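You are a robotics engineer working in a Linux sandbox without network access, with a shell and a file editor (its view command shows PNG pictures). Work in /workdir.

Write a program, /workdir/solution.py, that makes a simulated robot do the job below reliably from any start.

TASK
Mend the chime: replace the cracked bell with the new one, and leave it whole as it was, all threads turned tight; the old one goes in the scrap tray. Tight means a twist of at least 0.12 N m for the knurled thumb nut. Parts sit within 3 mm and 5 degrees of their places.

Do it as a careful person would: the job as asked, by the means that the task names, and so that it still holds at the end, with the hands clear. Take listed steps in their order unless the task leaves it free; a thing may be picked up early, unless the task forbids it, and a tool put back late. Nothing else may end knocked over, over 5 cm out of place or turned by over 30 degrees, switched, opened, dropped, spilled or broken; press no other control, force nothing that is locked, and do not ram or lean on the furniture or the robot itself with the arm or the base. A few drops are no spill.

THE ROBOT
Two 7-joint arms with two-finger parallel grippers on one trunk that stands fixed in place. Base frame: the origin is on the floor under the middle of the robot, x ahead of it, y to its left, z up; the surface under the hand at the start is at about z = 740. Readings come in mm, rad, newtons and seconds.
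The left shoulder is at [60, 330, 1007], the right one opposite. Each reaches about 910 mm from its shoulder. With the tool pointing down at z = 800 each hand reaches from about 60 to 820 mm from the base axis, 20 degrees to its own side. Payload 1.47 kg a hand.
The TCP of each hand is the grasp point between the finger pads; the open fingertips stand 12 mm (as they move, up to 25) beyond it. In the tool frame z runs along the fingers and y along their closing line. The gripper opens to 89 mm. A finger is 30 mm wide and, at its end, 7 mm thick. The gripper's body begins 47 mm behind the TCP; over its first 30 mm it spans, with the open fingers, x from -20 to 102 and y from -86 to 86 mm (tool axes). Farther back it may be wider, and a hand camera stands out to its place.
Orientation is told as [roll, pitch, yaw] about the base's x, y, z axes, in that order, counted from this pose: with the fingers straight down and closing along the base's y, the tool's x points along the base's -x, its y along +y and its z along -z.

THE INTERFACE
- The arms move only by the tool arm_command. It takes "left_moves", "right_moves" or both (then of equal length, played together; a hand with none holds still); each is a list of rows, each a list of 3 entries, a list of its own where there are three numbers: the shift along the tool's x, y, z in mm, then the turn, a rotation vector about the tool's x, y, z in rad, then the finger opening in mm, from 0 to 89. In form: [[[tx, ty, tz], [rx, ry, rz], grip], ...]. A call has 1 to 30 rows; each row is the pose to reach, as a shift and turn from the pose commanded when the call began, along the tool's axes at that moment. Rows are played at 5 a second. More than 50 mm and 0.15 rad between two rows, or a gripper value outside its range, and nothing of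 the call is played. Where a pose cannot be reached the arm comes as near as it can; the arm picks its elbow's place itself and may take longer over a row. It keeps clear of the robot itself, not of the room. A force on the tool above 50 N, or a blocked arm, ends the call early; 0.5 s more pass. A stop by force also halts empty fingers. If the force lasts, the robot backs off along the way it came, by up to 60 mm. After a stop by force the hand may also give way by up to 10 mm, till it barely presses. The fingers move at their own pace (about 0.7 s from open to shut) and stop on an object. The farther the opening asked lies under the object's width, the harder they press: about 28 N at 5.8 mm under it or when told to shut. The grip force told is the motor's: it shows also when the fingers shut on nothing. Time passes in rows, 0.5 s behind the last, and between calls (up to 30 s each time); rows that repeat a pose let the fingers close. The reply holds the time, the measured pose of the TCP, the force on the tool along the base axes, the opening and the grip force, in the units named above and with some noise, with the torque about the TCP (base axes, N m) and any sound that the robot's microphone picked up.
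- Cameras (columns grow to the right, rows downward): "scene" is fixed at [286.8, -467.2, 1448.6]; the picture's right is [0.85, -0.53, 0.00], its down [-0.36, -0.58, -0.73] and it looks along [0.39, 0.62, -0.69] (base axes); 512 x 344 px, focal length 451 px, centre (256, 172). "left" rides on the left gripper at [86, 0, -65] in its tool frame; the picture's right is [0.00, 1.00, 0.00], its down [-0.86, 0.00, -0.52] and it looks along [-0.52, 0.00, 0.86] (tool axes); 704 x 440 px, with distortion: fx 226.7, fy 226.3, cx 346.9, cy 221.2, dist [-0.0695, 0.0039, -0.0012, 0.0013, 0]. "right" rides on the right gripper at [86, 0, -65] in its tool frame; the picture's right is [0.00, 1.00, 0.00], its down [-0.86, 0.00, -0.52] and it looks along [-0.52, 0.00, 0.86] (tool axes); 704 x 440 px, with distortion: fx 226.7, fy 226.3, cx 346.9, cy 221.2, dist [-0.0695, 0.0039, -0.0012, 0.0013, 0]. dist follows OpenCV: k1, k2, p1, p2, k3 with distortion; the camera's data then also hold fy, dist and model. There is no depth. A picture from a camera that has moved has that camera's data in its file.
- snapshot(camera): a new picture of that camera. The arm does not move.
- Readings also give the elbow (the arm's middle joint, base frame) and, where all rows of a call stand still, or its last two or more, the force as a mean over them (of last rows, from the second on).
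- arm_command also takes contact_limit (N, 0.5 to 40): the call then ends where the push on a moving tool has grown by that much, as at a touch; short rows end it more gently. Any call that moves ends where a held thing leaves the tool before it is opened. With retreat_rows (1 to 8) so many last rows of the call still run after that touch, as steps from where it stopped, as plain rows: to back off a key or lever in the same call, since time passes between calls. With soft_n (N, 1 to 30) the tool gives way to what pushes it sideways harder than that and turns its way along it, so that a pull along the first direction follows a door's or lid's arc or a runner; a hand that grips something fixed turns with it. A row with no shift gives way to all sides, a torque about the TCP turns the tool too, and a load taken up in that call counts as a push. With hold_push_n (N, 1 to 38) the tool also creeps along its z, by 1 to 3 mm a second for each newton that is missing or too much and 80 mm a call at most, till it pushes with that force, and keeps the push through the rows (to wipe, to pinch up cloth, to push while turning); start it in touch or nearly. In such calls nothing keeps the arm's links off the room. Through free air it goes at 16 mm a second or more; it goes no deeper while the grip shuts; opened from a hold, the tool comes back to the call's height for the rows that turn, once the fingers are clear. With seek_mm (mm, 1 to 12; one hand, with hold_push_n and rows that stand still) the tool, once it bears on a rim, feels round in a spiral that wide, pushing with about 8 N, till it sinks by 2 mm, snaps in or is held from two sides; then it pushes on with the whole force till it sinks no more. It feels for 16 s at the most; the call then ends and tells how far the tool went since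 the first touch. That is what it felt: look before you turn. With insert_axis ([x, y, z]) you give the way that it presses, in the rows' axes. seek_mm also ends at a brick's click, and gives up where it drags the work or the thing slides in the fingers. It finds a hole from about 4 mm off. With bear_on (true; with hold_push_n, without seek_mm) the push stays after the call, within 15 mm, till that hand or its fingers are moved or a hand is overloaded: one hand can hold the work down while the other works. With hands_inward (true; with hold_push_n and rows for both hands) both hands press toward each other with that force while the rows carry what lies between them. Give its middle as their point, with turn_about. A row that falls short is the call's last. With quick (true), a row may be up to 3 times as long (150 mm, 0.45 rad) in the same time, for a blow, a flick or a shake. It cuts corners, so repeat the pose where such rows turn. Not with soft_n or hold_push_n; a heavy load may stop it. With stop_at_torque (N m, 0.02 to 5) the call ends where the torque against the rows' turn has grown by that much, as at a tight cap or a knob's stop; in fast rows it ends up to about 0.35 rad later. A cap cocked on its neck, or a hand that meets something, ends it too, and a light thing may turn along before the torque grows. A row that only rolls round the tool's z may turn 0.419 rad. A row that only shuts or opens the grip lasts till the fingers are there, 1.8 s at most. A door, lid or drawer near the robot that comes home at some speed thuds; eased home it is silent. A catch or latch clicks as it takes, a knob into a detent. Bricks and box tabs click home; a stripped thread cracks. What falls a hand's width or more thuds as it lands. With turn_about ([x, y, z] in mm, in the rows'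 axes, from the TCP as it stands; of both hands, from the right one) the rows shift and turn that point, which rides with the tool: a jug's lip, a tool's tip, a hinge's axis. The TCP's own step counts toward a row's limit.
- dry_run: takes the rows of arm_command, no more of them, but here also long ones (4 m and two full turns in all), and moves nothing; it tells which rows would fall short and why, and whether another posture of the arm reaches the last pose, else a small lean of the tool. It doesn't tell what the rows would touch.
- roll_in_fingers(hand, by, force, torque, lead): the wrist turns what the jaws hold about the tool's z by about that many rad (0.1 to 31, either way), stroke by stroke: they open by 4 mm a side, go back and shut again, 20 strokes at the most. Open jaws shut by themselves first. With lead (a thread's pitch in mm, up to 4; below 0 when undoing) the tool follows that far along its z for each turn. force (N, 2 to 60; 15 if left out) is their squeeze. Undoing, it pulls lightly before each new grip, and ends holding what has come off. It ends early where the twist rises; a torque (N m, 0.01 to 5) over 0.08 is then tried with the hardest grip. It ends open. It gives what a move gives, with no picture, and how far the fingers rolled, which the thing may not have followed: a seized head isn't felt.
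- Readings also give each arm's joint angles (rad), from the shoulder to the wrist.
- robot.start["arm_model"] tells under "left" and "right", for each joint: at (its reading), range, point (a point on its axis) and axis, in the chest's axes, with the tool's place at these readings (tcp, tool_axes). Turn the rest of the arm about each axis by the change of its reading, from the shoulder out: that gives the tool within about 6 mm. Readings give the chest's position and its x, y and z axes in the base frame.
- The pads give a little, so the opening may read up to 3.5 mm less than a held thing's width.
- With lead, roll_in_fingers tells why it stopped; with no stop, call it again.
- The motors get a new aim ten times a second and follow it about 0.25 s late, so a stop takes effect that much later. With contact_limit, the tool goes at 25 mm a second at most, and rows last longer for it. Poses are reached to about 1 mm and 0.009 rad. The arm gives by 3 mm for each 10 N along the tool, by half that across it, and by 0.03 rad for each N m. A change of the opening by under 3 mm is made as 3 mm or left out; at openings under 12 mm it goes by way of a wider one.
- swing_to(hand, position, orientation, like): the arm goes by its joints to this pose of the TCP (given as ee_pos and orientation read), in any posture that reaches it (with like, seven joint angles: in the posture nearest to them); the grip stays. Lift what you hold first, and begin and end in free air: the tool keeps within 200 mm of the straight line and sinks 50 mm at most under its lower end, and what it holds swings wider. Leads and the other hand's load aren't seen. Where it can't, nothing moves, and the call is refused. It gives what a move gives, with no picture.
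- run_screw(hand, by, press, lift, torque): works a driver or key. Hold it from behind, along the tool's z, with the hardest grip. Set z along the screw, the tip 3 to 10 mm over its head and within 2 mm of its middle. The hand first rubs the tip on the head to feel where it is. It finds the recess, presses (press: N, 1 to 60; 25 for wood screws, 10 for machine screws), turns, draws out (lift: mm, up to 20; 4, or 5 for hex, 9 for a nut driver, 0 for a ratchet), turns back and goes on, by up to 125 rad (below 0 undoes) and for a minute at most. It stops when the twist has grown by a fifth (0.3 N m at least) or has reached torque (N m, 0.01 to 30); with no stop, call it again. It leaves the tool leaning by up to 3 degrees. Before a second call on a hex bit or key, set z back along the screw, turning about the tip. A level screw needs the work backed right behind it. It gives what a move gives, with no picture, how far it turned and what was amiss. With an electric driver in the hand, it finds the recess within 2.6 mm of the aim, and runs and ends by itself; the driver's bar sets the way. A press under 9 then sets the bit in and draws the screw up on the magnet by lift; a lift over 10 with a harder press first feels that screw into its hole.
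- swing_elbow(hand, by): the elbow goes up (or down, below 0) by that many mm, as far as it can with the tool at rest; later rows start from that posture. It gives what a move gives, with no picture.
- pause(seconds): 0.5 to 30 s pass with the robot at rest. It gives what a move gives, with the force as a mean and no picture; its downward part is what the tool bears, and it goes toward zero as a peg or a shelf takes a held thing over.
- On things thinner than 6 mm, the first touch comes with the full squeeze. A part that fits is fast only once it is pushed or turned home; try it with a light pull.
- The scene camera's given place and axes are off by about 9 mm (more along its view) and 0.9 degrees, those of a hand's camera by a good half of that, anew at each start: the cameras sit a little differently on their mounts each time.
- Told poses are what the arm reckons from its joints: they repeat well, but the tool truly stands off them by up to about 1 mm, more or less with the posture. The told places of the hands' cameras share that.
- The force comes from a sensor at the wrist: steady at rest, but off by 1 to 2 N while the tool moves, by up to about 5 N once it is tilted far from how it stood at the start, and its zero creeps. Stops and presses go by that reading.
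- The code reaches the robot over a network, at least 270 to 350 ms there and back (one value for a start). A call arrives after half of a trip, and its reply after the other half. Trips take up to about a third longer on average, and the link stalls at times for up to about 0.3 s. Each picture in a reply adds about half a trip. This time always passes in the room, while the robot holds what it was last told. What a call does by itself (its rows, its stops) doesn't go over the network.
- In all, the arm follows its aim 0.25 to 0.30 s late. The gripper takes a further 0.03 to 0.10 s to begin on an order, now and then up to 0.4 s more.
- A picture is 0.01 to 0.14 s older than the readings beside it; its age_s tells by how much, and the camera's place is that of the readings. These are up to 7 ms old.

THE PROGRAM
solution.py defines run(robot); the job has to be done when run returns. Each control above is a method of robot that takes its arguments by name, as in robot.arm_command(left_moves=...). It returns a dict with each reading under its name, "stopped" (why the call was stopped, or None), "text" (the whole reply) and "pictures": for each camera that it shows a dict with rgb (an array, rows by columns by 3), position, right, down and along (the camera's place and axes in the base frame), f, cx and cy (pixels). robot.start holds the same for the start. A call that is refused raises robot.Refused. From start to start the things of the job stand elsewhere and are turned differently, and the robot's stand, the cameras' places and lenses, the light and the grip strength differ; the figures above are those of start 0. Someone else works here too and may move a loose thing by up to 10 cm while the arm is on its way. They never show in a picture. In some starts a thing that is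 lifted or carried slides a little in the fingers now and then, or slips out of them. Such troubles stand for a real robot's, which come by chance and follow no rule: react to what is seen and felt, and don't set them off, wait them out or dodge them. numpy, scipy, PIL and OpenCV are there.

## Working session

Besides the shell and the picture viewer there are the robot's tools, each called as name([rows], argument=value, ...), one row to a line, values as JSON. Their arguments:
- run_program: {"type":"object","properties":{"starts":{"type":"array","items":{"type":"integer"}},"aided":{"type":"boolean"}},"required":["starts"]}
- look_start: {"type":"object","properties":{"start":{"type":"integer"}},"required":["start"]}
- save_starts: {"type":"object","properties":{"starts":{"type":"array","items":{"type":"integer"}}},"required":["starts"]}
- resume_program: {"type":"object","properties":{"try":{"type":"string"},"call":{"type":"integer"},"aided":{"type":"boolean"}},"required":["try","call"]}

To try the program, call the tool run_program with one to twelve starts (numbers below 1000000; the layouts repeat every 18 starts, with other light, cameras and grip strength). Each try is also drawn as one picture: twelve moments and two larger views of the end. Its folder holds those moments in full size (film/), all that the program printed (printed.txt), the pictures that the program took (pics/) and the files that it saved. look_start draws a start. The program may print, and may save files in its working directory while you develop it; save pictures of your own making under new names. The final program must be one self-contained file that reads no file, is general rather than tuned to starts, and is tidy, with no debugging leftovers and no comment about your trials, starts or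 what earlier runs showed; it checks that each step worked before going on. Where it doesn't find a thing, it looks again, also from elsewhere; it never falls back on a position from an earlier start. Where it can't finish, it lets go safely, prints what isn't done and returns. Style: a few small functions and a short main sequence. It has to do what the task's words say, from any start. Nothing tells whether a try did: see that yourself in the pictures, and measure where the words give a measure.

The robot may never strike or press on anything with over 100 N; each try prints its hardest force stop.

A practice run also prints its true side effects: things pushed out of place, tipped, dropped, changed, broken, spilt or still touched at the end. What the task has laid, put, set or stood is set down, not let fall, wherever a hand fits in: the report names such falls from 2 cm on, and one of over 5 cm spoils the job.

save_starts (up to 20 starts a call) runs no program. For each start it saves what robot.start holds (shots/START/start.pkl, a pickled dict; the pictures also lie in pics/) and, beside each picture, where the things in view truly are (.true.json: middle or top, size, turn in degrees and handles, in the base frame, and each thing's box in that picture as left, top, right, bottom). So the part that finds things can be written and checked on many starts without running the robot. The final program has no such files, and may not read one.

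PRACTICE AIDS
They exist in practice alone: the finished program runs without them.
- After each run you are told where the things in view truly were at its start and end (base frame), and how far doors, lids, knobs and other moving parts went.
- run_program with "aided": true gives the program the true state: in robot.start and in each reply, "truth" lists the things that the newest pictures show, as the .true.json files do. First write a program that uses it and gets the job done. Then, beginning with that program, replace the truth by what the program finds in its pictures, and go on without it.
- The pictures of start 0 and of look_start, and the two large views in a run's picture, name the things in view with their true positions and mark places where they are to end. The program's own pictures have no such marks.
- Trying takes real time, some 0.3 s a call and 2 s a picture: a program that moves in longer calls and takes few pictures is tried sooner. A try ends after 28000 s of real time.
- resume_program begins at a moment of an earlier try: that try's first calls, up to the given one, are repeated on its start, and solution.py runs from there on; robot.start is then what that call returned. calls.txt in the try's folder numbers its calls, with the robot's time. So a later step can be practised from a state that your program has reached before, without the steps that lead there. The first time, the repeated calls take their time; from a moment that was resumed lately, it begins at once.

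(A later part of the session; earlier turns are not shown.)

```bash
cd /workdir/runs/012_start21; head -75 log.txt | cut -c1-210; echo ...; grep -n -B14 -A6 MISHAP log.txt | cut -c1-230
```

```text
[1|1] mv r let_go>withdraw>to_height>move [ 416.1 -203.7 1088.6] [ 0. -0.  0.] F [0.  0.  0.2] w 88.9 gf 0.0 el -455
[2|4] mv r let_go>withdraw>move [ 329.7 -399.4 1059.9] [ 0.  -0.  -0.7] F [-0.1  0.2  0.1] w 88.9 gf 0.1 el -519
[3|5] mv l survey>find_stand>to_height>move [ 436.9  153.2 1049.6] [0. 0. 0.] F [-0.2  0.1 -0.1] w 88.9 gf 0.1 el 335
[4|7] mv l survey>find_stand>move [ 600.5  120.9 1049.6] [ 0.   -0.    0.08] F [0.2 0.3 0.1] w 88.9 gf 0.0 el 272
[6|8] pic 1 survey>find_stand>look
[6|8] fit survey>find_stand [674.27  -2.66 740.  ] d [ 0.27 -0.66  0.  ] tilt 0.0 m 0.88 [0.61 1.   0.74 0.   0.93 0.   0.93 0.9  0.9  1.  ]
[6|8] fit survey>find_stand [ 982.89 -173.    740.  ] d [ 0.89 -0.5   0.  ] tilt 0.0 m 0.34 [0.25 0.   0.62 0.   0.35 0.   0.53 0.4  0.29 0.19]
[7|11] mv l survey>study>hover>move [672.2  -1.4 994.7] [-0.03 -0.07 -0.04] F [0.1 0.1 0.1] w 88.9 gf 0.1 el 207
[9|13] pic 2 survey>study>look
[9|13] fit survey>study [673.13  -6.35 739.7 ] d [-1.14 -3.69 -0.3 ] tilt 0.0 m 0.88 [0.74 0.89 0.76 0.   0.98 0.   0.89 0.74 0.94 1.  ] [ 0.47 -0.56 -1.1   0.15 -0.54 -0.24]
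[10|18] mv l survey>study>hover>move [671.8  -3.5 970.9] [0.01 0.05 2.72] F [ 0.2 -0.2  0.4] w 88.9 gf 0.1 el 191
[11|22] mv l survey>study>hover>move [672.4  -5.5 954.6] [ 0.03 -0.01 -1.63] F [ 0.2 -0.1  0. ] w 88.9 gf 0.0 el 179
[13|24] pic 3 survey>study>look
[13|24] fit survey>study [670.54  -8.93 738.39] d [-2.6  -2.57 -1.32] tilt 0.0 m 0.87 [0.76 0.83 0.84 0.   0.91 0.   0.83 0.77 0.85 1.  ] [-1.84 -3.35 -0.61  0.23 -0.6  -0.29]
[14|28] mv l survey>study>hover>move [669.3  -8.4 944.9] [0.01 0.02 3.04] F [ 0.2 -0.2  0.3] w 88.9 gf 0.0 el 185
[16|29] pic 4 survey>study>look
[16|29] fit survey>study [670.49  -8.96 739.19] d [-0.04 -0.04  0.81] tilt 0.0 m 0.85 [0.78 0.93 0.83 0.   0.88 0.   0.76 0.67 0.86 1.  ] [-2.05 -3.09 -1.08  0.19 -0.58 -0.2 ]
[17|33] mv l survey>study>hover>move [670.2  -8.5 945.1] [-0.02  0.01  1.54] F [-0.2 -0.3 -0.3] w 88.9 gf 0.0 el 190
[19|34] pic 5 survey>study>look
[19|34] fit survey>study [670.56  -9.08 738.31] d [ 0.07 -0.12 -0.88] tilt 0.0 m 0.84 [0.78 0.97 0.87 0.   0.84 0.   0.74 0.62 0.88 1.  ] [-2.05 -3.37 -0.49  0.2  -0.57 -0.2 ]
[20|39] mv l survey>study>hover>move [670.6  -9.2 924.7] [ 0.01  0.   -0.06] F [ 0.  -0.4 -0.3] w 88.9 gf 0.0 el 197
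[22|40] pic 6 survey>study>look
[22|40] fit survey>study [670.56  -9.06 738.16] d [-0.    0.02 -0.15] tilt 0.0 m 0.85 [0.79 0.96 0.87 0.   0.84 0.   0.76 0.65 0.89 1.  ] [-2.08 -3.3  -0.45  0.23 -0.56 -0.21]
[23|43] mv l survey>move [670.3  -8.4 943.1] [-0.01 -0.02 -0.05] F [ 0.1  0.  -0.2] w 88.9 gf 0.0 el 200
[24|44] mv l survey>move [670.2  -8.7 942.8] [-0.01 -0.02 -0.06] F [-0.2  0.1 -0.4] w 15.1 gf 0.0 el 200
[25|51] mv l survey>to_height>move [670.2  -8.7 925.4] [ 0.   -0.   -0.06] F [-0.2  0.3  0.5] w 15.1 gf 0.0 el 198 stopped in row 29 (left hand): touch
[25|51] fit survey [670.51  -9.05 740.26] d [-0.05  0.02  0.  ] tilt 0.0 m 0.85 [0.79 0.96 0.87 0.   0.84 0.   0.76 0.65 0.87 1.  ] [-2.05 -2.23 -2.23  0.23 -0.57 -0.2 ]
[25|51] fit survey>pick_out>sight [ 584.75 -140.34  740.26] d [ 0.74 -1.29  0.  ] tilt 0.0 m 0.97 [1.   0.96]
[26|53] mv l take_off>lift_off>hover>to_height>move [670.5  -8.4 938.5] [-0.01 -0.01 -0.06] F [-0.3  0.   0. ] w 15.1 gf 0.0 el 199
[27|54] mv l take_off>lift_off>hover>move [670.5  -8.3 938.3] [-0.01 -0.01 -0.05] F [-0.1 -0.3  0. ] w 42.5 gf 0.1 el 199
[29|56] pic 7 take_off>lift_off>look
[29|56] fit take_off>lift_off>check_stand [670.52  -8.81 740.26] d [0.01 0.23 0.  ] tilt 0.0 m 0.91 [0.89 0.91 0.9  0.   0.93 0.   0.8  0.86 0.93 1.  ]
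[30|58] mv l take_off>lift_off>move [670.7  -9.1 916.9] [ 0.    0.   -0.06] F [0.1 0.1 0.2] w 42.5 gf 0.0 el 198
[31|59] mv l take_off>lift_off>settle>move [670.7  -9.2 913.5] [ 0.    0.   -0.06] F [-0.2 -0.1  0. ] w 42.5 gf 0.1 el 199
[32|128] mv l take_off>lift_off>roll [670.   -9.6 915.9] [ 0.   -0.01 -0.93] F [-0.2  0.1  0.2] w 38.5 gf 0.0 el 181 fingers rolled: -17.977 strokes: 6
[33|202] mv l take_off>lift_off>roll [670.7 -10.4 918.2] [ 0.01 -0.01 -0.74] F [-0.3  0.6  0. ] w 38.5 gf 0.0 el 182 fingers rolled: -15.882 strokes: 6
[34|234] mv l take_off>lift_off>roll [669.7  -9.7 923.6] [ 0.01 -0.01 -0.92] F [ 0.   0.2 -0.9] w 25.6 gf 28.0 el 185 fingers rolled: -6.109 strokes: 3 stopped: it has come off its thread and is still held
[35|235] mv l take_off>lift_off>grip>shut_on>move [669.8  -9.8 923.6] [ 0.   -0.   -0.92] F [-0.5  0.1 -0.4] w 25.6 gf 28.1 el 185
[37|237] pic 8 take_off>lift_off>grip>look
[37|237] fit take_off>lift_off>grip>_load_pose>load_pose [669.79  -9.5  897.86] d [-0.14  0.25 -0.64] tilt 1.1 m 0.94 [1.   0.91]
[37|237] fit take_off>lift_off>grip>_load_pose>load_pose [669.22  -8.84 898.5 ] d [-0.71  0.91  0.  ] tilt 0.0 m 0.94 [1.   0.91]
[37|237] HOLD thumb nut point [  0.06   0.   -25.  ] [ -0.22   0.04 -25.64] t1.1 m0.94 [ -1.09  -0.01 -25.  ] t0.0 m0.94
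[38|239] mv l take_off>lift_off>to_height>move [670.3  -8.7 938.1] [-0.   -0.01 -0.92] F [-0.2  0.5 -0.7] w 25.6 gf 28.4 el 188
[39|244] mv l take_off>park>hover>move [619.3  37.2 938.9] [0.   0.   2.62] F [ 0.   0.6 -0.4] w 25.6 gf 28.5 el 246
[40|249] mv l take_off>park>hover>move [570.5  80.9 938.7] [ 0.  0. -0.] F [-0.5  0.1 -0.3] w 25.6 gf 27.3 el 307
[42|250] pic 9 take_off>park>look
[43|252] mv l take_off>park>hover>move [569.9  80.8 938.7] [0. 0. 0.] F [-0.5  0.1 -0.5] w 25.6 gf 27.9 el 307
[44|254] mv l take_off>park>set_down>move [568.8  80.6 785.1] [ 0.  0. -0.] F [-0.4 -0.1 -0.6] w 25.6 gf 27.9 el 302
[45|259] mv l take_off>park>set_down>to_height>move [568.9  80.9 765.9] [0. 0. 0.] F [0.1 0.  0. ] w 25.6 gf 27.6 el 300 stopped in row 19 (left hand): touch
[46|260] mv l take_off>park>set_down>release>move [568.8  81.  765.9] [0. 0. 0.] F [-0.5 -0.1 -0.3] w 37.1 gf 0.0 el 300
[47|262] mv l take_off>park>set_down>to_height>move [568.7  81.1 810.4] [0. 0. 0.] F [-0.3  0.2 -0.3] w 37.1 gf 0.1 el 304
[49|263] pic 10 take_off>park>set_down>look
[49|263] fit take_off>park>set_down>sight [568.66  81.05 740.26] d [-0.35  0.1   0.  ] tilt 0.0 m 0.85 [1.   0.79]
[50|266] mv l take_off>lift_off>hover>to_height>move [568.8  81.5 938.6] [ 0. -0. -0.] F [-0.3  0.1 -0.1] w 37.1 gf 0.1 el 308
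[51|268] mv l take_off>lift_off>hover>move [669.6  -8.9 938.8] [-0.01 -0.01 -0.06] F [-0.6  0.1 -0.2] w 34.6 gf 0.1 el 215
[53|270] pic 11 take_off>lift_off>look
[53|270] fit take_off>lift_off>check_stand [670.54  -8.96 740.26] d [0.03 0.08 0.  ] tilt 0.0 m 0.92 [0.91 0.9  0.   0.91 0.   0.82 0.89 0.95 1.  ]
[54|272] mv l take_off>lift_off>move [669.7  -8.8 909.7] [-0.01 -0.   -0.06] F [-0.1  0.1 -0.5] w 34.6 gf 0.0 el 222
[55|273] mv l take_off>lift_off>settle>move [670.   -8.8 906. ] [-0.01 -0.   -0.06] F [-0.6  0.  -0.5] w 34.6 gf 0.0 el 224
[56|275] mv l take_off>lift_off>settle>move [670.9  -9.  905.1] [-0.01 -0.   -0.06] F [-0.7 -0.1 -0.4] w 34.6 gf 0.0 el 223
[57|276] mv l take_off>lift_off>settle>move [670.5  -8.8 905.9] [-0.01 -0.   -0.06] F [-0.7 -0.2 -0.3] w 34.6 gf 0.1 el 223
[58|278] mv l take_off>lift_off>grip>shut_on>move [670.5  -8.9 905.9] [-0.01 -0.   -0.06] F [-0.6  0.  -0.3] w 18.0 gf 27.9 el 223
[60|279] pic 12 take_off>lift_off>grip>look
[60|279] fit take_off>lift_off>grip>_load_pose>load_pose [670.6   -8.9  878.96] d [ 0.08  0.14 -0.29] tilt 3.2 m 0.62 [0.4  0.82]
[60|279] fit take_off>lift_off>grip>_load_pose>load_pose [670.72  -8.67 879.26] d [0.21 0.37 0.  ] tilt 0.0 m 0.55 [0.45 0.62]
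[60|279] HOLD collet point [ -0.06  -0.   -26.64] [  0.02   0.14 -26.94] t3.2 m0.62 [  0.13   0.38 -26.64] t0.0 m0.55
[61|282] mv l take_off>lift_off>to_height>move [670.1  -8.3 940.1] [-0.01 -0.01 -0.06] F [-0.4  0.3 -0.2] w 18.0 gf 28.5 el 214
[62|284] mv l take_off>park>hover>move [570.5  81.5 939.6] [-0.   -0.   -0.01] F [-0.3  0.1 -0.1] w 18.0 gf 27.3 el 309
[64|285] pic 13 take_off>park>look
[65|288] mv l take_off>park>hover>move [519.4  31.7 940.3] [-0.    0.   -0.13] F [-0.1 -0.1 -0.2] w 18.0 gf 28.4 el 299
[66|290] mv l take_off>park>set_down>move [519.3  31.7 787.4] [ 0.    0.   -0.13] F [-0.1  0.2 -0.4] w 18.0 gf 28.1 el 290
[67|295] mv l take_off>park>set_down>to_height>move [520.3  31.4 766.8] [ 0.    0.   -0.13] F [-0.5 -0.2  0.2] w 18.0 gf 28.3 el 287 stopped in row 21 (left hand): touch
[68|297] mv l take_off>park>set_down>release>move [519.4  31.4 767. ] [ 0.    0.   -0.13] F [-0.8  0.2 -0.5] w 29.9 gf 0.1 el 287
[69|298] mv l take_off>park>set_down>to_height>move [519.5  31.7 811.9] [-0.    0.   -0.13] F [-0.3 -0.2 -0.2] w 29.9 gf 0.0 el 293
[71|300] pic 14 take_off>park>set_down>look
...
300-[272|615] fit put_on>thread_on>check_stand [670.81  -8.98 740.26] d [0.29 0.07 0.  ] tilt 0.0 m 0.91 [0.94 0.   0.91 0.   0.89 0.68 0.9  1.  ]
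301-[272|615] fit put_on>thread_on>check_hold>_load_pose>load_pose [671.8   -8.99 912.18] d [ 0.89  0.04 -0.98] tilt 1.7 m 0.95 [0.9 1. ]
302-[272|615] fit put_on>thread_on>check_hold>_load_pose>load_pose [671.06  -8.98 913.16] d [0.15 0.05 0.  ] tilt 0.0 m 0.88 [1.   0.78]
303-[272|615] HOLD collet point [ -0.29  -0.   -25.84] [  0.58   0.1  -26.83] t1.7 m0.95 [ -0.15   0.05 -25.84] t0.0 m0.88
304-[273|617] mv l put_on>thread_on>settle>move [670.9  -9.  929.3] [-0.01 -0.   -0.05] F [-0.6  0.2 -0.2] w 18.0 gf 27.6 el 215
305-[275|618] pic 61 put_on>thread_on>look
306-[275|618] fit put_on>thread_on>check_hold>_load_pose>load_pose [671.45  -8.92 902.36] d [ 0.77  0.09 -0.9 ] tilt 1.8 m 0.95 [0.9 1. ]
307-[275|618] fit put_on>thread_on>check_hold>_load_pose>load_pose [670.8   -8.94 903.26] d [0.12 0.08 0.  ] tilt 0.0 m 0.91 [1.   0.83]
308-[275|618] HOLD collet point [ -0.29  -0.   -25.84] [  0.47   0.14 -26.74] t1.8 m0.95 [ -0.18   0.09 -25.84] t0.0 m0.91
309-[276|623] mv l put_on>thread_on>to_height>move [670.6  -9.  921.9] [-0.01 -0.   -0.06] F [-0.1  0.2 -0.3] w 18.0 gf 27.7 el 219
310-[277|626] mv l put_on>thread_on>to_height>move [670.8  -8.8 904.7] [-0.01 -0.01 -0.05] F [-0.7  0.1  2.8] w 18.0 gf 27.8 el 225
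311-[278|627] mv l put_on>thread_on>to_height>move [670.9  -8.8 904.7] [-0.01 -0.01 -0.05] F [-0.9  0.   3. ] w 18.0 gf 27.7 el 225
312-[279|629] mv l put_on>thread_on>to_height>move [670.9  -8.9 904.7] [-0.01 -0.01 -0.05] F [-0.6  0.2  3.2] w 18.0 gf 28.1 el 225
313-[280|630] mv l put_on>thread_on>to_height>move [670.9  -8.9 904.7] [-0.01 -0.01 -0.05] F [-0.7 -0.1  3.2] w 18.0 gf 27.8 el 225
314:[280|630] MISHAP put_on>thread_on>_minit the collet does not come down to its seat
315-[281|632] mv l let_go>park>hover>to_height>move [670.1  -8.1 939.8] [-0.   -0.01 -0.06] F [-0.4  0.2 -0.3] w 18.0 gf 27.7 el 215
316-[282|634] mv l let_go>park>hover>move [569.9  81.3 939.3] [-0.  0.  0.] F [-0.1  0.  -0.4] w 18.0 gf 28.2 el 312
317-[284|635] pic 62 let_go>park>look
318-[285|638] mv l let_go>park>hover>move [519.   32.4 939.1] [-0.   -0.01 -0.12] F [-0.6  0.1 -0.3] w 18.0 gf 27.9 el 302
319-[286|640] mv l let_go>park>set_down>move [519.3  31.7 786.1] [-0.   -0.01 -0.12] F [-0.6 -0.4 -0.1] w 18.0 gf 27.7 el 293
320-[287|645] mv l let_go>park>set_down>to_height>move [519.8  31.  765.9] [-0.   -0.   -0.12] F [ 0.1 -0.4  0.4] w 18.0 gf 28.1 el 290 stopped in row 21 (left hand): touch
```

View /workdir/runs/012_start21/film.png

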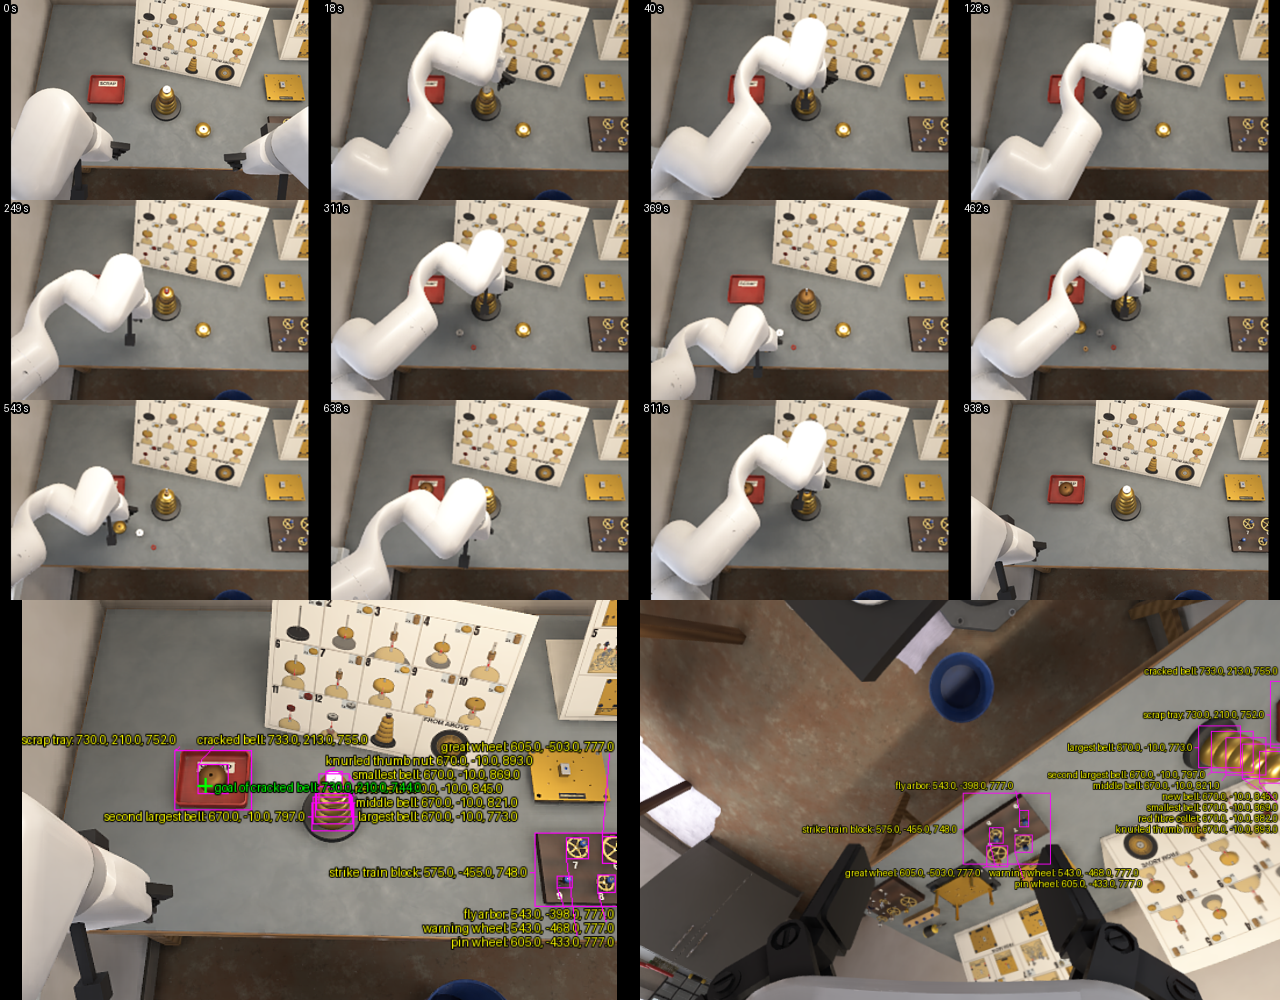

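```bash
cd /workdir && wc src/*.py && cat src/a_vision.py
```

```text
  220  1465 10956 src/a_vision.py
  123   684  5874 src/b_hand.py
  293  1506 13303 src/c_job.py
   41   315  2670 src/z_dev.py
  677  3970 32803 total
"""Mend the chime: swap the cracked bell for the new one, rebuild the stack and tighten the thumb nut.

Lengths are in mm, in the base frame. A part's place is the middle of its underside.
"""
from collections import namedtuple

import cv2
import numpy as np
from scipy.ndimage import distance_transform_edt, label, maximum_filter, minimum_filter
from scipy.spatial.transform import Rotation

UP = np.array([0.0, 0.0, 1.0])
CELL = 1.5


class Mishap(Exception):
    """A step did not work out."""


# ---------------------------------------------------------------- shapes

def turn(vector):
    return Rotation.from_rotvec(vector).as_matrix()


def level(angle):
    return np.array([np.cos(angle), np.sin(angle), 0.0])


def bearing(vector):
    return np.arctan2(vector[1], vector[0])


def span(vector):
    return np.hypot(vector[..., 0], vector[..., 1])


def lathe(profile, z):
    """Points on a solid of revolution, from (radius, height) pairs."""
    return np.array([r * level(a) + (z + h) * UP for r, h in profile for a in np.arange(48) * np.pi / 24])


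def dome(width, height, z=0.0):
    angles = np.radians([0, 8, 18, 30, 42, 54, 64, 73, 81, 89])
    return lathe(zip(width / 2 * np.cos(angles) ** 0.87, height * np.sin(angles) ** 0.475), z)


def drum(width, height, z=0.0, bevel=0.0):
    r = width / 2
    return lathe([(r - bevel, 0), (r, bevel), (r, height - bevel), (r - bevel, height)], z)


# seat: height of the underside on the stand; hollow: how far the hole lies above the underside.
Part = namedtuple("Part", "name cue width height seat hollow hole body")
NUT = Part("thumb nut", "grey", 26, 13, 146.5, 0, drum(5.3, 0, 13), drum(26, 9.2, 3.8, 0.9))
COLLET = Part("collet", "red", 18, 7.4, 139, 0, drum(6.1, 0, 7.4), drum(18, 7.4, 0, 0.4))
SMALL_BELL = Part("smallest bell", "yellow", 48, 19, 120, 16, drum(6.1, 0, 18.7), dome(48, 19))
SPACER = Part("spacer", "yellow", 16, 20, 116, 0, drum(6.1, 0, 20), drum(16, 20, 0, 0.8))
NEW_BELL = Part("new bell", "yellow", 55, 21, 95, 18, drum(6.1, 0, 20.7), dome(55, 21))
OLD_BELL = NEW_BELL._replace(name="cracked bell")
STAND = [drum(16, 20, 93, 0.8), dome(62, 23, 70), dome(69, 25.5, 44.5), dome(76, 28, 19), drum(110, 8)]
ROD_TOP = 160


# ---------------------------------------------------------------- seeing

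class View:
    """A hand camera's picture; mount is the correction of the camera's place and axes."""

    def __init__(self, picture, place, mount):
        self.rgb = cv2.GaussianBlur(np.float32(picture["rgb"]), (0, 0), 0.6)
        self.focus, self.centre = [picture["f"], picture["fy"]], [picture["cx"], picture["cy"]]
        self.dist, self.told, self.mount = picture["dist"], (place, camera_axes(picture)), mount

    def pixels(self, points):
        place, axes = self.told
        c = (points - place - axes @ self.mount[:3]) @ (axes @ turn(self.mount[3:]))
        x, y = (np.clip(c[..., k] / np.maximum(c[..., 2], 1), -2.5, 2.5) for k in (0, 1))
        k1, k2, p1, p2, k3 = self.dist
        rr = x * x + y * y
        gain = 1 + rr * (k1 + rr * (k2 + rr * k3))
        u = x * gain + 2 * p1 * x * y + p2 * (rr + 2 * x * x)
        v = y * gain + 2 * p2 * x * y + p1 * (rr + 2 * y * y)
        return np.stack([u, v], -1) * self.focus + self.centre

    def colours(self, pixels):
        return cv2.remap(self.rgb, np.float32(pixels), None, cv2.INTER_LINEAR, borderValue=0)

    def outline(self, solids):
        """Points, pixels, normals and solid numbers along what shows of the solids' outlines (nearest first)."""
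        found, nearer = [], []
        for number, points in enumerate(solids):
            uv = self.pixels(points)
            hull = cv2.convexHull(np.float32(uv), returnPoints=False)[:, 0]
            hull = np.r_[hull, hull[0]]
            way = np.r_[0, np.cumsum(span(np.diff(uv[hull], axis=0)))]
            at = np.linspace(0, way[-1], max(20, int(way[-1] / 2.5)), endpoint=False)
            rim = np.stack([np.interp(at, way, points[hull, k]) for k in range(3)], -1)
            uv = self.pixels(rim)
            normals = (np.roll(uv, -1, 0) - np.roll(uv, 1, 0))[:, ::-1] * [1, -1]
            normals /= span(normals)[:, None] + 1e-9
            shows = np.array([all(cv2.pointPolygonTest(n, tuple(p), True) < -2 for n in nearer) for p in uv])
            nearer.append(np.float32(uv))
            found.append((rim[shows], uv[shows], normals[shows], np.full(shows.sum(), number)))
        return [np.concatenate(column) for column in zip(*found)]

    def edges(self, uv, normals, reach):
        """The best edge within reach along each normal, and its strength."""
        steps = np.arange(-reach - 1, reach + 1.01, 0.25)
        line = self.colours(uv[:, None] + normals[:, None] * steps[:, None])
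        slope = np.linalg.norm(line[:, 4:] - line[:, :-4], axis=-1)
        steps = steps[2:-2]
        peaks = slope * np.pad((slope[:, 1:-1] >= slope[:, :-2]) & (slope[:, 1:-1] > slope[:, 2:]), [(0, 0), (1, 1)])
        best = np.argmax(np.sqrt(peaks) * np.exp(-(steps / reach) ** 2), axis=1)
        weight = np.exp(-((steps - steps[best, None]) / 0.85) ** 2) * slope ** 2 + 1e-9
        return uv + normals * (weight @ steps / weight.sum(1))[:, None], peaks[np.arange(len(uv)), best]

    def chart(self, middle, z):
        """The level z seen from straight above: its cells' places, and how yellow, red, grey or bare each looks."""
        steps = np.arange(-360, 361, CELL)
        cells = np.stack(np.broadcast_arrays(middle[0] + steps[:, None], middle[1] + steps, z), -1)
        rgb = self.colours(self.pixels(cells))
        seen, light = rgb.any(-1), np.log(rgb + 12)
        tint = light[..., :2] - light[..., 1:]
        red, yellow = np.moveaxis((tint - np.median(tint[seen], axis=0)) * seen[..., None], -1, 0)
        sharp = np.hypot(*np.gradient(cv2.GaussianBlur(light, (0, 0), 0.7), axis=(0, 1))).max(-1)
        patches, _ = label(minimum_filter(seen & (sharp < 0.04) & (np.hypot(red, yellow) < 0.2), 3))
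        cues = dict(yellow=np.clip(yellow / 0.35, 0, 1), red=np.clip((red - yellow) / 0.4, 0, 1),
                    bare=(patches > 0) & (np.bincount(patches.ravel())[patches] * CELL ** 2 > 10000))
        cues["grey"] = ~cues["bare"] * (1 - np.maximum(cues["yellow"], cues["red"]))
        return cells, cues


def camera_axes(picture):
    return np.array([picture[k] for k in ("right", "down", "along")], float).T


Fit = namedtuple("Fit", "place tilt mount match matches")


def fit(views, solids, place, spread, tilt=0.0, mount=0.0, reaches=(6, 4, 3, 2, 2), keep=None):
    """Shift and tilt the solids, and correct the camera's mount, each within its spread, to lay outlines on edges.

    match is the share of all outline points that then lie on an edge; matches gives it solid by solid.
    """
    guess = np.r_[place, 0, 0, 0, views[0].mount]
    spread = np.r_[spread, tilt, tilt, 0, [mount] * 3, [mount / 400] * 3]
    free, x = np.flatnonzero(spread), guess.copy()

    def misses(x):
        for view in views:
            view.mount = x[6:]
        return np.concatenate([np.sum((view.pixels(rim @ turn(x[3:6]).T + x[:3]) - edge) * normals, axis=1)
                               for view, (rim, edge, normals, _, _) in zip(views, pairs)])

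    for reach in reaches:
        axes, pairs = turn(x[3:6]), []
        for view in views:
            view.mount = x[6:]
            rim, uv, normals, numbers = view.outline([solid @ axes.T + x[:3] for solid in solids])
            edge, strength = view.edges(uv, normals, reach)
            use = slice(None) if keep is None else keep(rim)
            pairs.append([column[use] for column in ((rim - x[:3]) @ axes, edge, normals, strength, numbers)])
        strength, numbers = (np.concatenate([pair[k] for pair in pairs]) for k in (3, 4))
        miss, step = misses(x), np.zeros(len(free))
        slopes = np.array([misses(x + np.eye(12)[k] * spread / 1000) - miss for k in free]).T * 1000
        for _ in range(8):
            weight = np.minimum(strength / 12, 1) / (1 + ((miss + slopes @ step) * 4 / reach) ** 2)
            step = -np.linalg.solve(slopes.T * weight @ slopes + np.eye(len(free)),
                                    slopes.T * weight @ miss + (x - guess)[free] / spread[free])
        x[free] += step * spread[free]
    good = (np.abs(misses(x)) < 0.8) & (strength > 3)
    matches = np.bincount(numbers, good, len(solids)) / np.maximum(np.bincount(numbers, None, len(solids)), 1)
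    return Fit(x[:3], np.degrees(span(x[3:5])), x[6:], good.sum() / max(len(good), 1), matches)


def blobs(view, middle, levels, cue, width):
    """Places, best first, where a round patch of that cue and width stands out from the bare table."""
    steps = np.arange(-int(width / CELL) - 12, int(width / CELL) + 13) * CELL
    radius = np.hypot(steps[:, None], steps)
    disc, ring = radius < width / 2 + 1, np.abs(radius - width * 0.6 - 13) < 4
    score = np.inf
    for z in levels:
        cells, cues = view.chart(middle, z)
        inside = cv2.filter2D(cues[cue], -1, disc / disc.sum())
        around = cv2.filter2D(cues["bare"] - cues[cue], -1, ring / ring.sum())
        score = np.minimum(score, np.where(inside > 0.45, inside + around, 0))
    score = cv2.GaussianBlur(score, (0, 0), 1.5)
    peaks = (score == maximum_filter(score, int(width / CELL))) & (score > 0.7)
    return cells[peaks][np.argsort(-score[peaks])][:5]


def scan(view, solids, place, radius):
    """The place within radius, on the same level, where the solids' outlines cross the most edges."""
    rim, _, normals, _ = view.outline([solid + place for solid in solids])
    steps = np.linspace(-radius, radius, 41)
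    shifts = np.array([[x, y, 0] for x in steps for y in steps])
    uv = view.pixels(rim + shifts[:, None])
    contrast = np.linalg.norm(view.colours(uv + normals) - view.colours(uv - normals), axis=-1)
    return place + shifts[np.argmax(np.minimum(contrast, 30).mean(1))]


def sight(view, part, place, radius):
    """The place of the part if it stands upright within radius of place, or None."""
    solids = [part.hole, part.body]
    found = fit([view], solids, scan(view, solids, place, radius), [3, 3, 0], reaches=(3, 2, 2))
    points = found.place + part.height * UP + np.r_[[np.zeros(3)], lathe([(6, 0)], 0)]
    light = view.colours(view.pixels(points[None]))[0].max(-1)
    return found.place if found.matches[1] > 0.52 and light[0] < 0.65 * np.median(light[1:]) else None


def tray_in(view, middle):
    """The middle of the red tray's floor, if the view shows most of the tray."""
    cells, cues = view.chart(middle, middle[2] + 14)
    patches, _ = cv2.findContours(np.uint8(cues["red"] > 0.7), cv2.RETR_EXTERNAL, cv2.CHAIN_APPROX_SIMPLE)
    if not patches:
        return None
    (column, row), sides, _ = cv2.minAreaRect(max(patches, key=cv2.contourArea))
    whole = 100 < min(sides) * CELL and 120 < max(sides) * CELL < 170
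    return cells[round(row), round(column)] - 10 * UP if whole else None
```

```bash
cd /workdir && cat src/b_hand.py && cat src/z_dev.py && cat mk.sh
```

```text
# ---------------------------------------------------------------- moving

def fingertips(opening):
    """The point between the fingertips at that opening, from the TCP in the hand's axes."""
    return -np.interp(opening, [0, 12, 26, 48, 55, 70, 89], [24.5, 25.2, 25.1, 23.2, 22.1, 18.6, 12.3]) * UP


class Hand:
    """One arm. Its axes are the base's when it points down at yaw 0; moves lead its working point."""

    def __init__(self, robot, side):
        self.robot, self.side, self.sign = robot, side, 1 if side == "left" else -1
        self.shoulder = np.add(robot.start["arm_model"][side]["point"][1], robot.start["chest position"])
        self.point, self.opening, self.load = fingertips(20), 89, None
        self.follow(robot.start)
        picture = robot.start["pictures"][side]
        self.camera, self.mount = (picture["position"] - self.tcp) @ camera_axes(picture), np.zeros(6)

    def read(self, name):
        return np.array(self.reply[f"{self.side}_{name}"], float)

    def measured(self):
        return self.read("ee_pos"), Rotation.from_euler("xyz", self.read("orientation")).as_matrix()

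    @property
    def place(self):
        return self.tcp + self.axes @ self.point

    def follow(self, reply):
        """Go on from where the reply says the hand is; the last joint tells the yaw's whole turns."""
        self.reply = reply
        self.tcp, self.axes = self.measured()
        about = bearing(self.tcp - self.shoulder) + self.sign * (self.read("joint angles")[6] + np.pi)
        self.yaw = about + (bearing(self.axes[:, 1]) - np.pi / 2 - about + np.pi) % (2 * np.pi) - np.pi

    def easy_yaw(self, place, extra=0.0):
        """The yaw over place that is extra rad from the near end of the wrist's range."""
        return bearing(place - self.shoulder) + self.sign * (0.45 + extra)

    def slack(self, place):
        """How much farther than place the arm could reach with its fingers straight down."""
        wrist = place + 272 * UP - self.shoulder
        return 648.8 - np.hypot(span(wrist) - 75.9, wrist[..., 2])

    def posture(self, place, yaw):
        """Fingers down, leaning outward only as far as the reach demands."""
        lean = np.clip((5 - self.slack(place)) / 255, 0, 0.45)
        return turn(lean * level(bearing(place - self.shoulder) - np.pi / 2)) @ turn(yaw * UP)

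    def move(self, place=None, yaw=None, opening=None, step=40, **limits):
        """Go in a straight line. False if the contact limit ended the move."""
        start, first = self.place, self.yaw
        way, twist = 0 * UP if place is None else place - start, 0 if yaw is None else yaw - first
        self.opening = self.opening if opening is None else opening
        count = int(max(np.linalg.norm(way) / step, abs(twist) / 0.14)) + 1
        path = [(start + way * u, first + twist * u) for u in np.minimum(np.arange(1, count + 2) / count, 1)]
        size, to_tool = 20 if abs(twist) > 2.8 else 30, [-1, 1, -1]
        for k in range(0, len(path), size):
            rows = []
            for place, yaw in path[k:k + size]:
                axes = self.posture(place, yaw)
                tcp = place - axes @ self.point
                rows.append([((tcp - self.tcp) @ self.axes * to_tool).tolist(),
                             (Rotation.from_matrix(self.axes.T @ axes).as_rotvec() * to_tool).tolist(), self.opening])
            self.reply = self.robot.arm_command(**{f"{self.side}_moves": rows}, **limits)
            stopped = self.reply["stopped"]
            if stopped or np.linalg.norm(self.read("ee_pos") - tcp) > 8:
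                self.follow(self.reply)
                if stopped and "as much as was asked" in stopped:
                    return False
                raise Mishap(stopped or f"the {self.side} hand did not get to its place")
            self.tcp, self.axes, self.yaw = tcp, axes, yaw
        return True

    def to_height(self, z, **how):
        return self.move(np.r_[self.place[:2], z], **how)

    def settle(self, place, tries=5):
        """Go to place and take out what the readings show to be left of the sideways error."""
        self.move(place)
        for _ in range(tries):
            tcp, axes = self.measured()
            error = place - tcp - axes @ self.point
            if span(error) < 0.3:
                break
            self.move(self.place + 0.8 * error)

    def look(self):
        self.reply = self.robot.pause(seconds=0.5)
        picture = self.robot.snapshot(camera=self.side)["pictures"][self.side]
        return View(picture, self.read("ee_pos") + camera_axes(picture) @ self.camera, self.mount)

    def holds(self, part):
        return -4 < self.read("width") - part.width < 2.5 and self.read("gripper_force") > 5

    def shut_on(self, part):
        self.move(opening=0)
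        if not self.holds(part):
            self.move(opening=part.width + 16)
            raise Mishap(f"the fingers missed the {part.name}")
        self.load = part

    def release(self):
        self.move(opening=float(min(self.read("width") + 12, 89)))
        self.load, self.point = None, self.point * UP

    def roll(self, **how):
        self.follow(self.robot.roll_in_fingers(hand=self.side, force=15, **how))
        return self.reply["text"]

    def load_pose(self, view):
        """Where the held part lies in the hand's axes, by a free fit and by one at its known height in the hand."""
        part, (tcp, axes) = self.load, self.measured()
        solids, place = [part.hole, part.body], tcp + axes @ self.point

        def between_fingers(rim):
            return np.abs((rim - tcp) @ axes[:, 1]) < 0.4 * part.width

        return [found._replace(place=(found.place - tcp) @ axes) for found in (
            fit([view], solids, place, [3, 3, 3], tilt=0.1, keep=between_fingers),
            fit([view], solids, place, [3, 3, 0], keep=between_fingers))]


# ---- development wrapper (not part of the final program)
import pickle as _pk, traceback as _tb, sys as _sys
_log = open('log.txt', 'w', buffering=1); _S = dict(t=0, n=0, call=0, last=None)
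np.set_printoptions(precision=2, suppress=True, linewidth=200)
def _say(*a): print(f"[{_S['call']}|{_S['t']:.0f}]", *a, file=_log)
def _where(): return '>'.join(f.name for f in _tb.extract_stack() if f.name not in ('run', 'call', 'wrap', '_where', 'insist', '<module>', '<lambda>', '<genexpr>', '__init__') and 'solution' in f.filename)
class _Proxy:
    def __init__(s, r): s.r, s.start, s.Refused = r, r.start, r.Refused
    def __getattr__(s, name):
        def call(**kw):
            r = getattr(s.r, name)(**kw); _S['call'] += 1
            if name == 'snapshot':
                _S['n'] += 1; _pk.dump(dict(r, reading=_S['last'], mount=[h.mount for h in _S['hands']], point=[h.point for h in _S['hands']]), open(f"s{_S['n']:03d}_{_where().split('>')[-2]}.pkl", 'wb')); _say('pic', _S['n'], _where())
                return r
            _S['t'], _S['last'] = r['time'], {k: v for k, v in r.items() if k != 'pictures'}
            side = 'right' if 'right_moves' in kw or kw.get('hand') == 'right' else 'left'
            extra = [l.replace("; the commanded pose now lies on the row's line, as far along as the tool got", '').replace('the force on the tool changed by as much as was asked', 'touch') for l in r['text'].split('\n') if not l.startswith(('left_', 'right_', 'chest', 'time', 'left joints', 'right joints'))]
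            F = np.array(r[side+'_wrist_force'])
            if name != 'pause' or extra: _say('mv', side[0], _where(), np.array(r[side+'_ee_pos']), np.array(r[side+'_orientation']), 'F', F, 'w', r[side+'_width'], 'gf', r[side+'_gripper_force'], 'el', round(r[side+'_elbow'][1]), *extra)
            return r
        return call
_mi = Mishap.__init__
def _minit(s, *a): _mi(s, *a); _say('MISHAP', _where(), *a); print(f"[{_S['call']}|{_S['t']:.0f}] mishap:", *a)
Mishap.__init__ = _minit
_fit = fit
def fit(views, solids, place, spread, *a, **k):
    o = _fit(views, solids, place, spread, *a, **k)
    _say('fit', _where().rsplit('>', 1)[0], o.place, 'd', o.place-place, f'tilt {o.tilt:.1f} m {o.match:.2f}', o.matches, *([o.mount*[1,1,1,57,57,57]] if k.get('mount') else []))
    return o
_lp = Hand.load_pose
def _load_pose(s, view):
    o = _lp(s, view); _say('HOLD', s.load.name, 'point', s.point, *[f'{f.place} t{f.tilt:.1f} m{f.match:.2f}' for f in o]); return o
Hand.load_pose = _load_pose
_ji = Job.__init__
def _jinit(s, r): _ji(s, r); _S['hands'] = s.left, s.right
Job.__init__ = _jinit
_run = run
def run(robot):
    _run(_Proxy(robot))
#!/bin/bash
# usage: mk.sh [dev]
cd /workdir; cat src/a_vision.py src/b_hand.py src/c_job.py > solution.py
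[ "$1" = dev ] && cat src/z_dev.py >> solution.py
python -m py_compile solution.py && wc -l solution.py; rm -rf __pycache__
```

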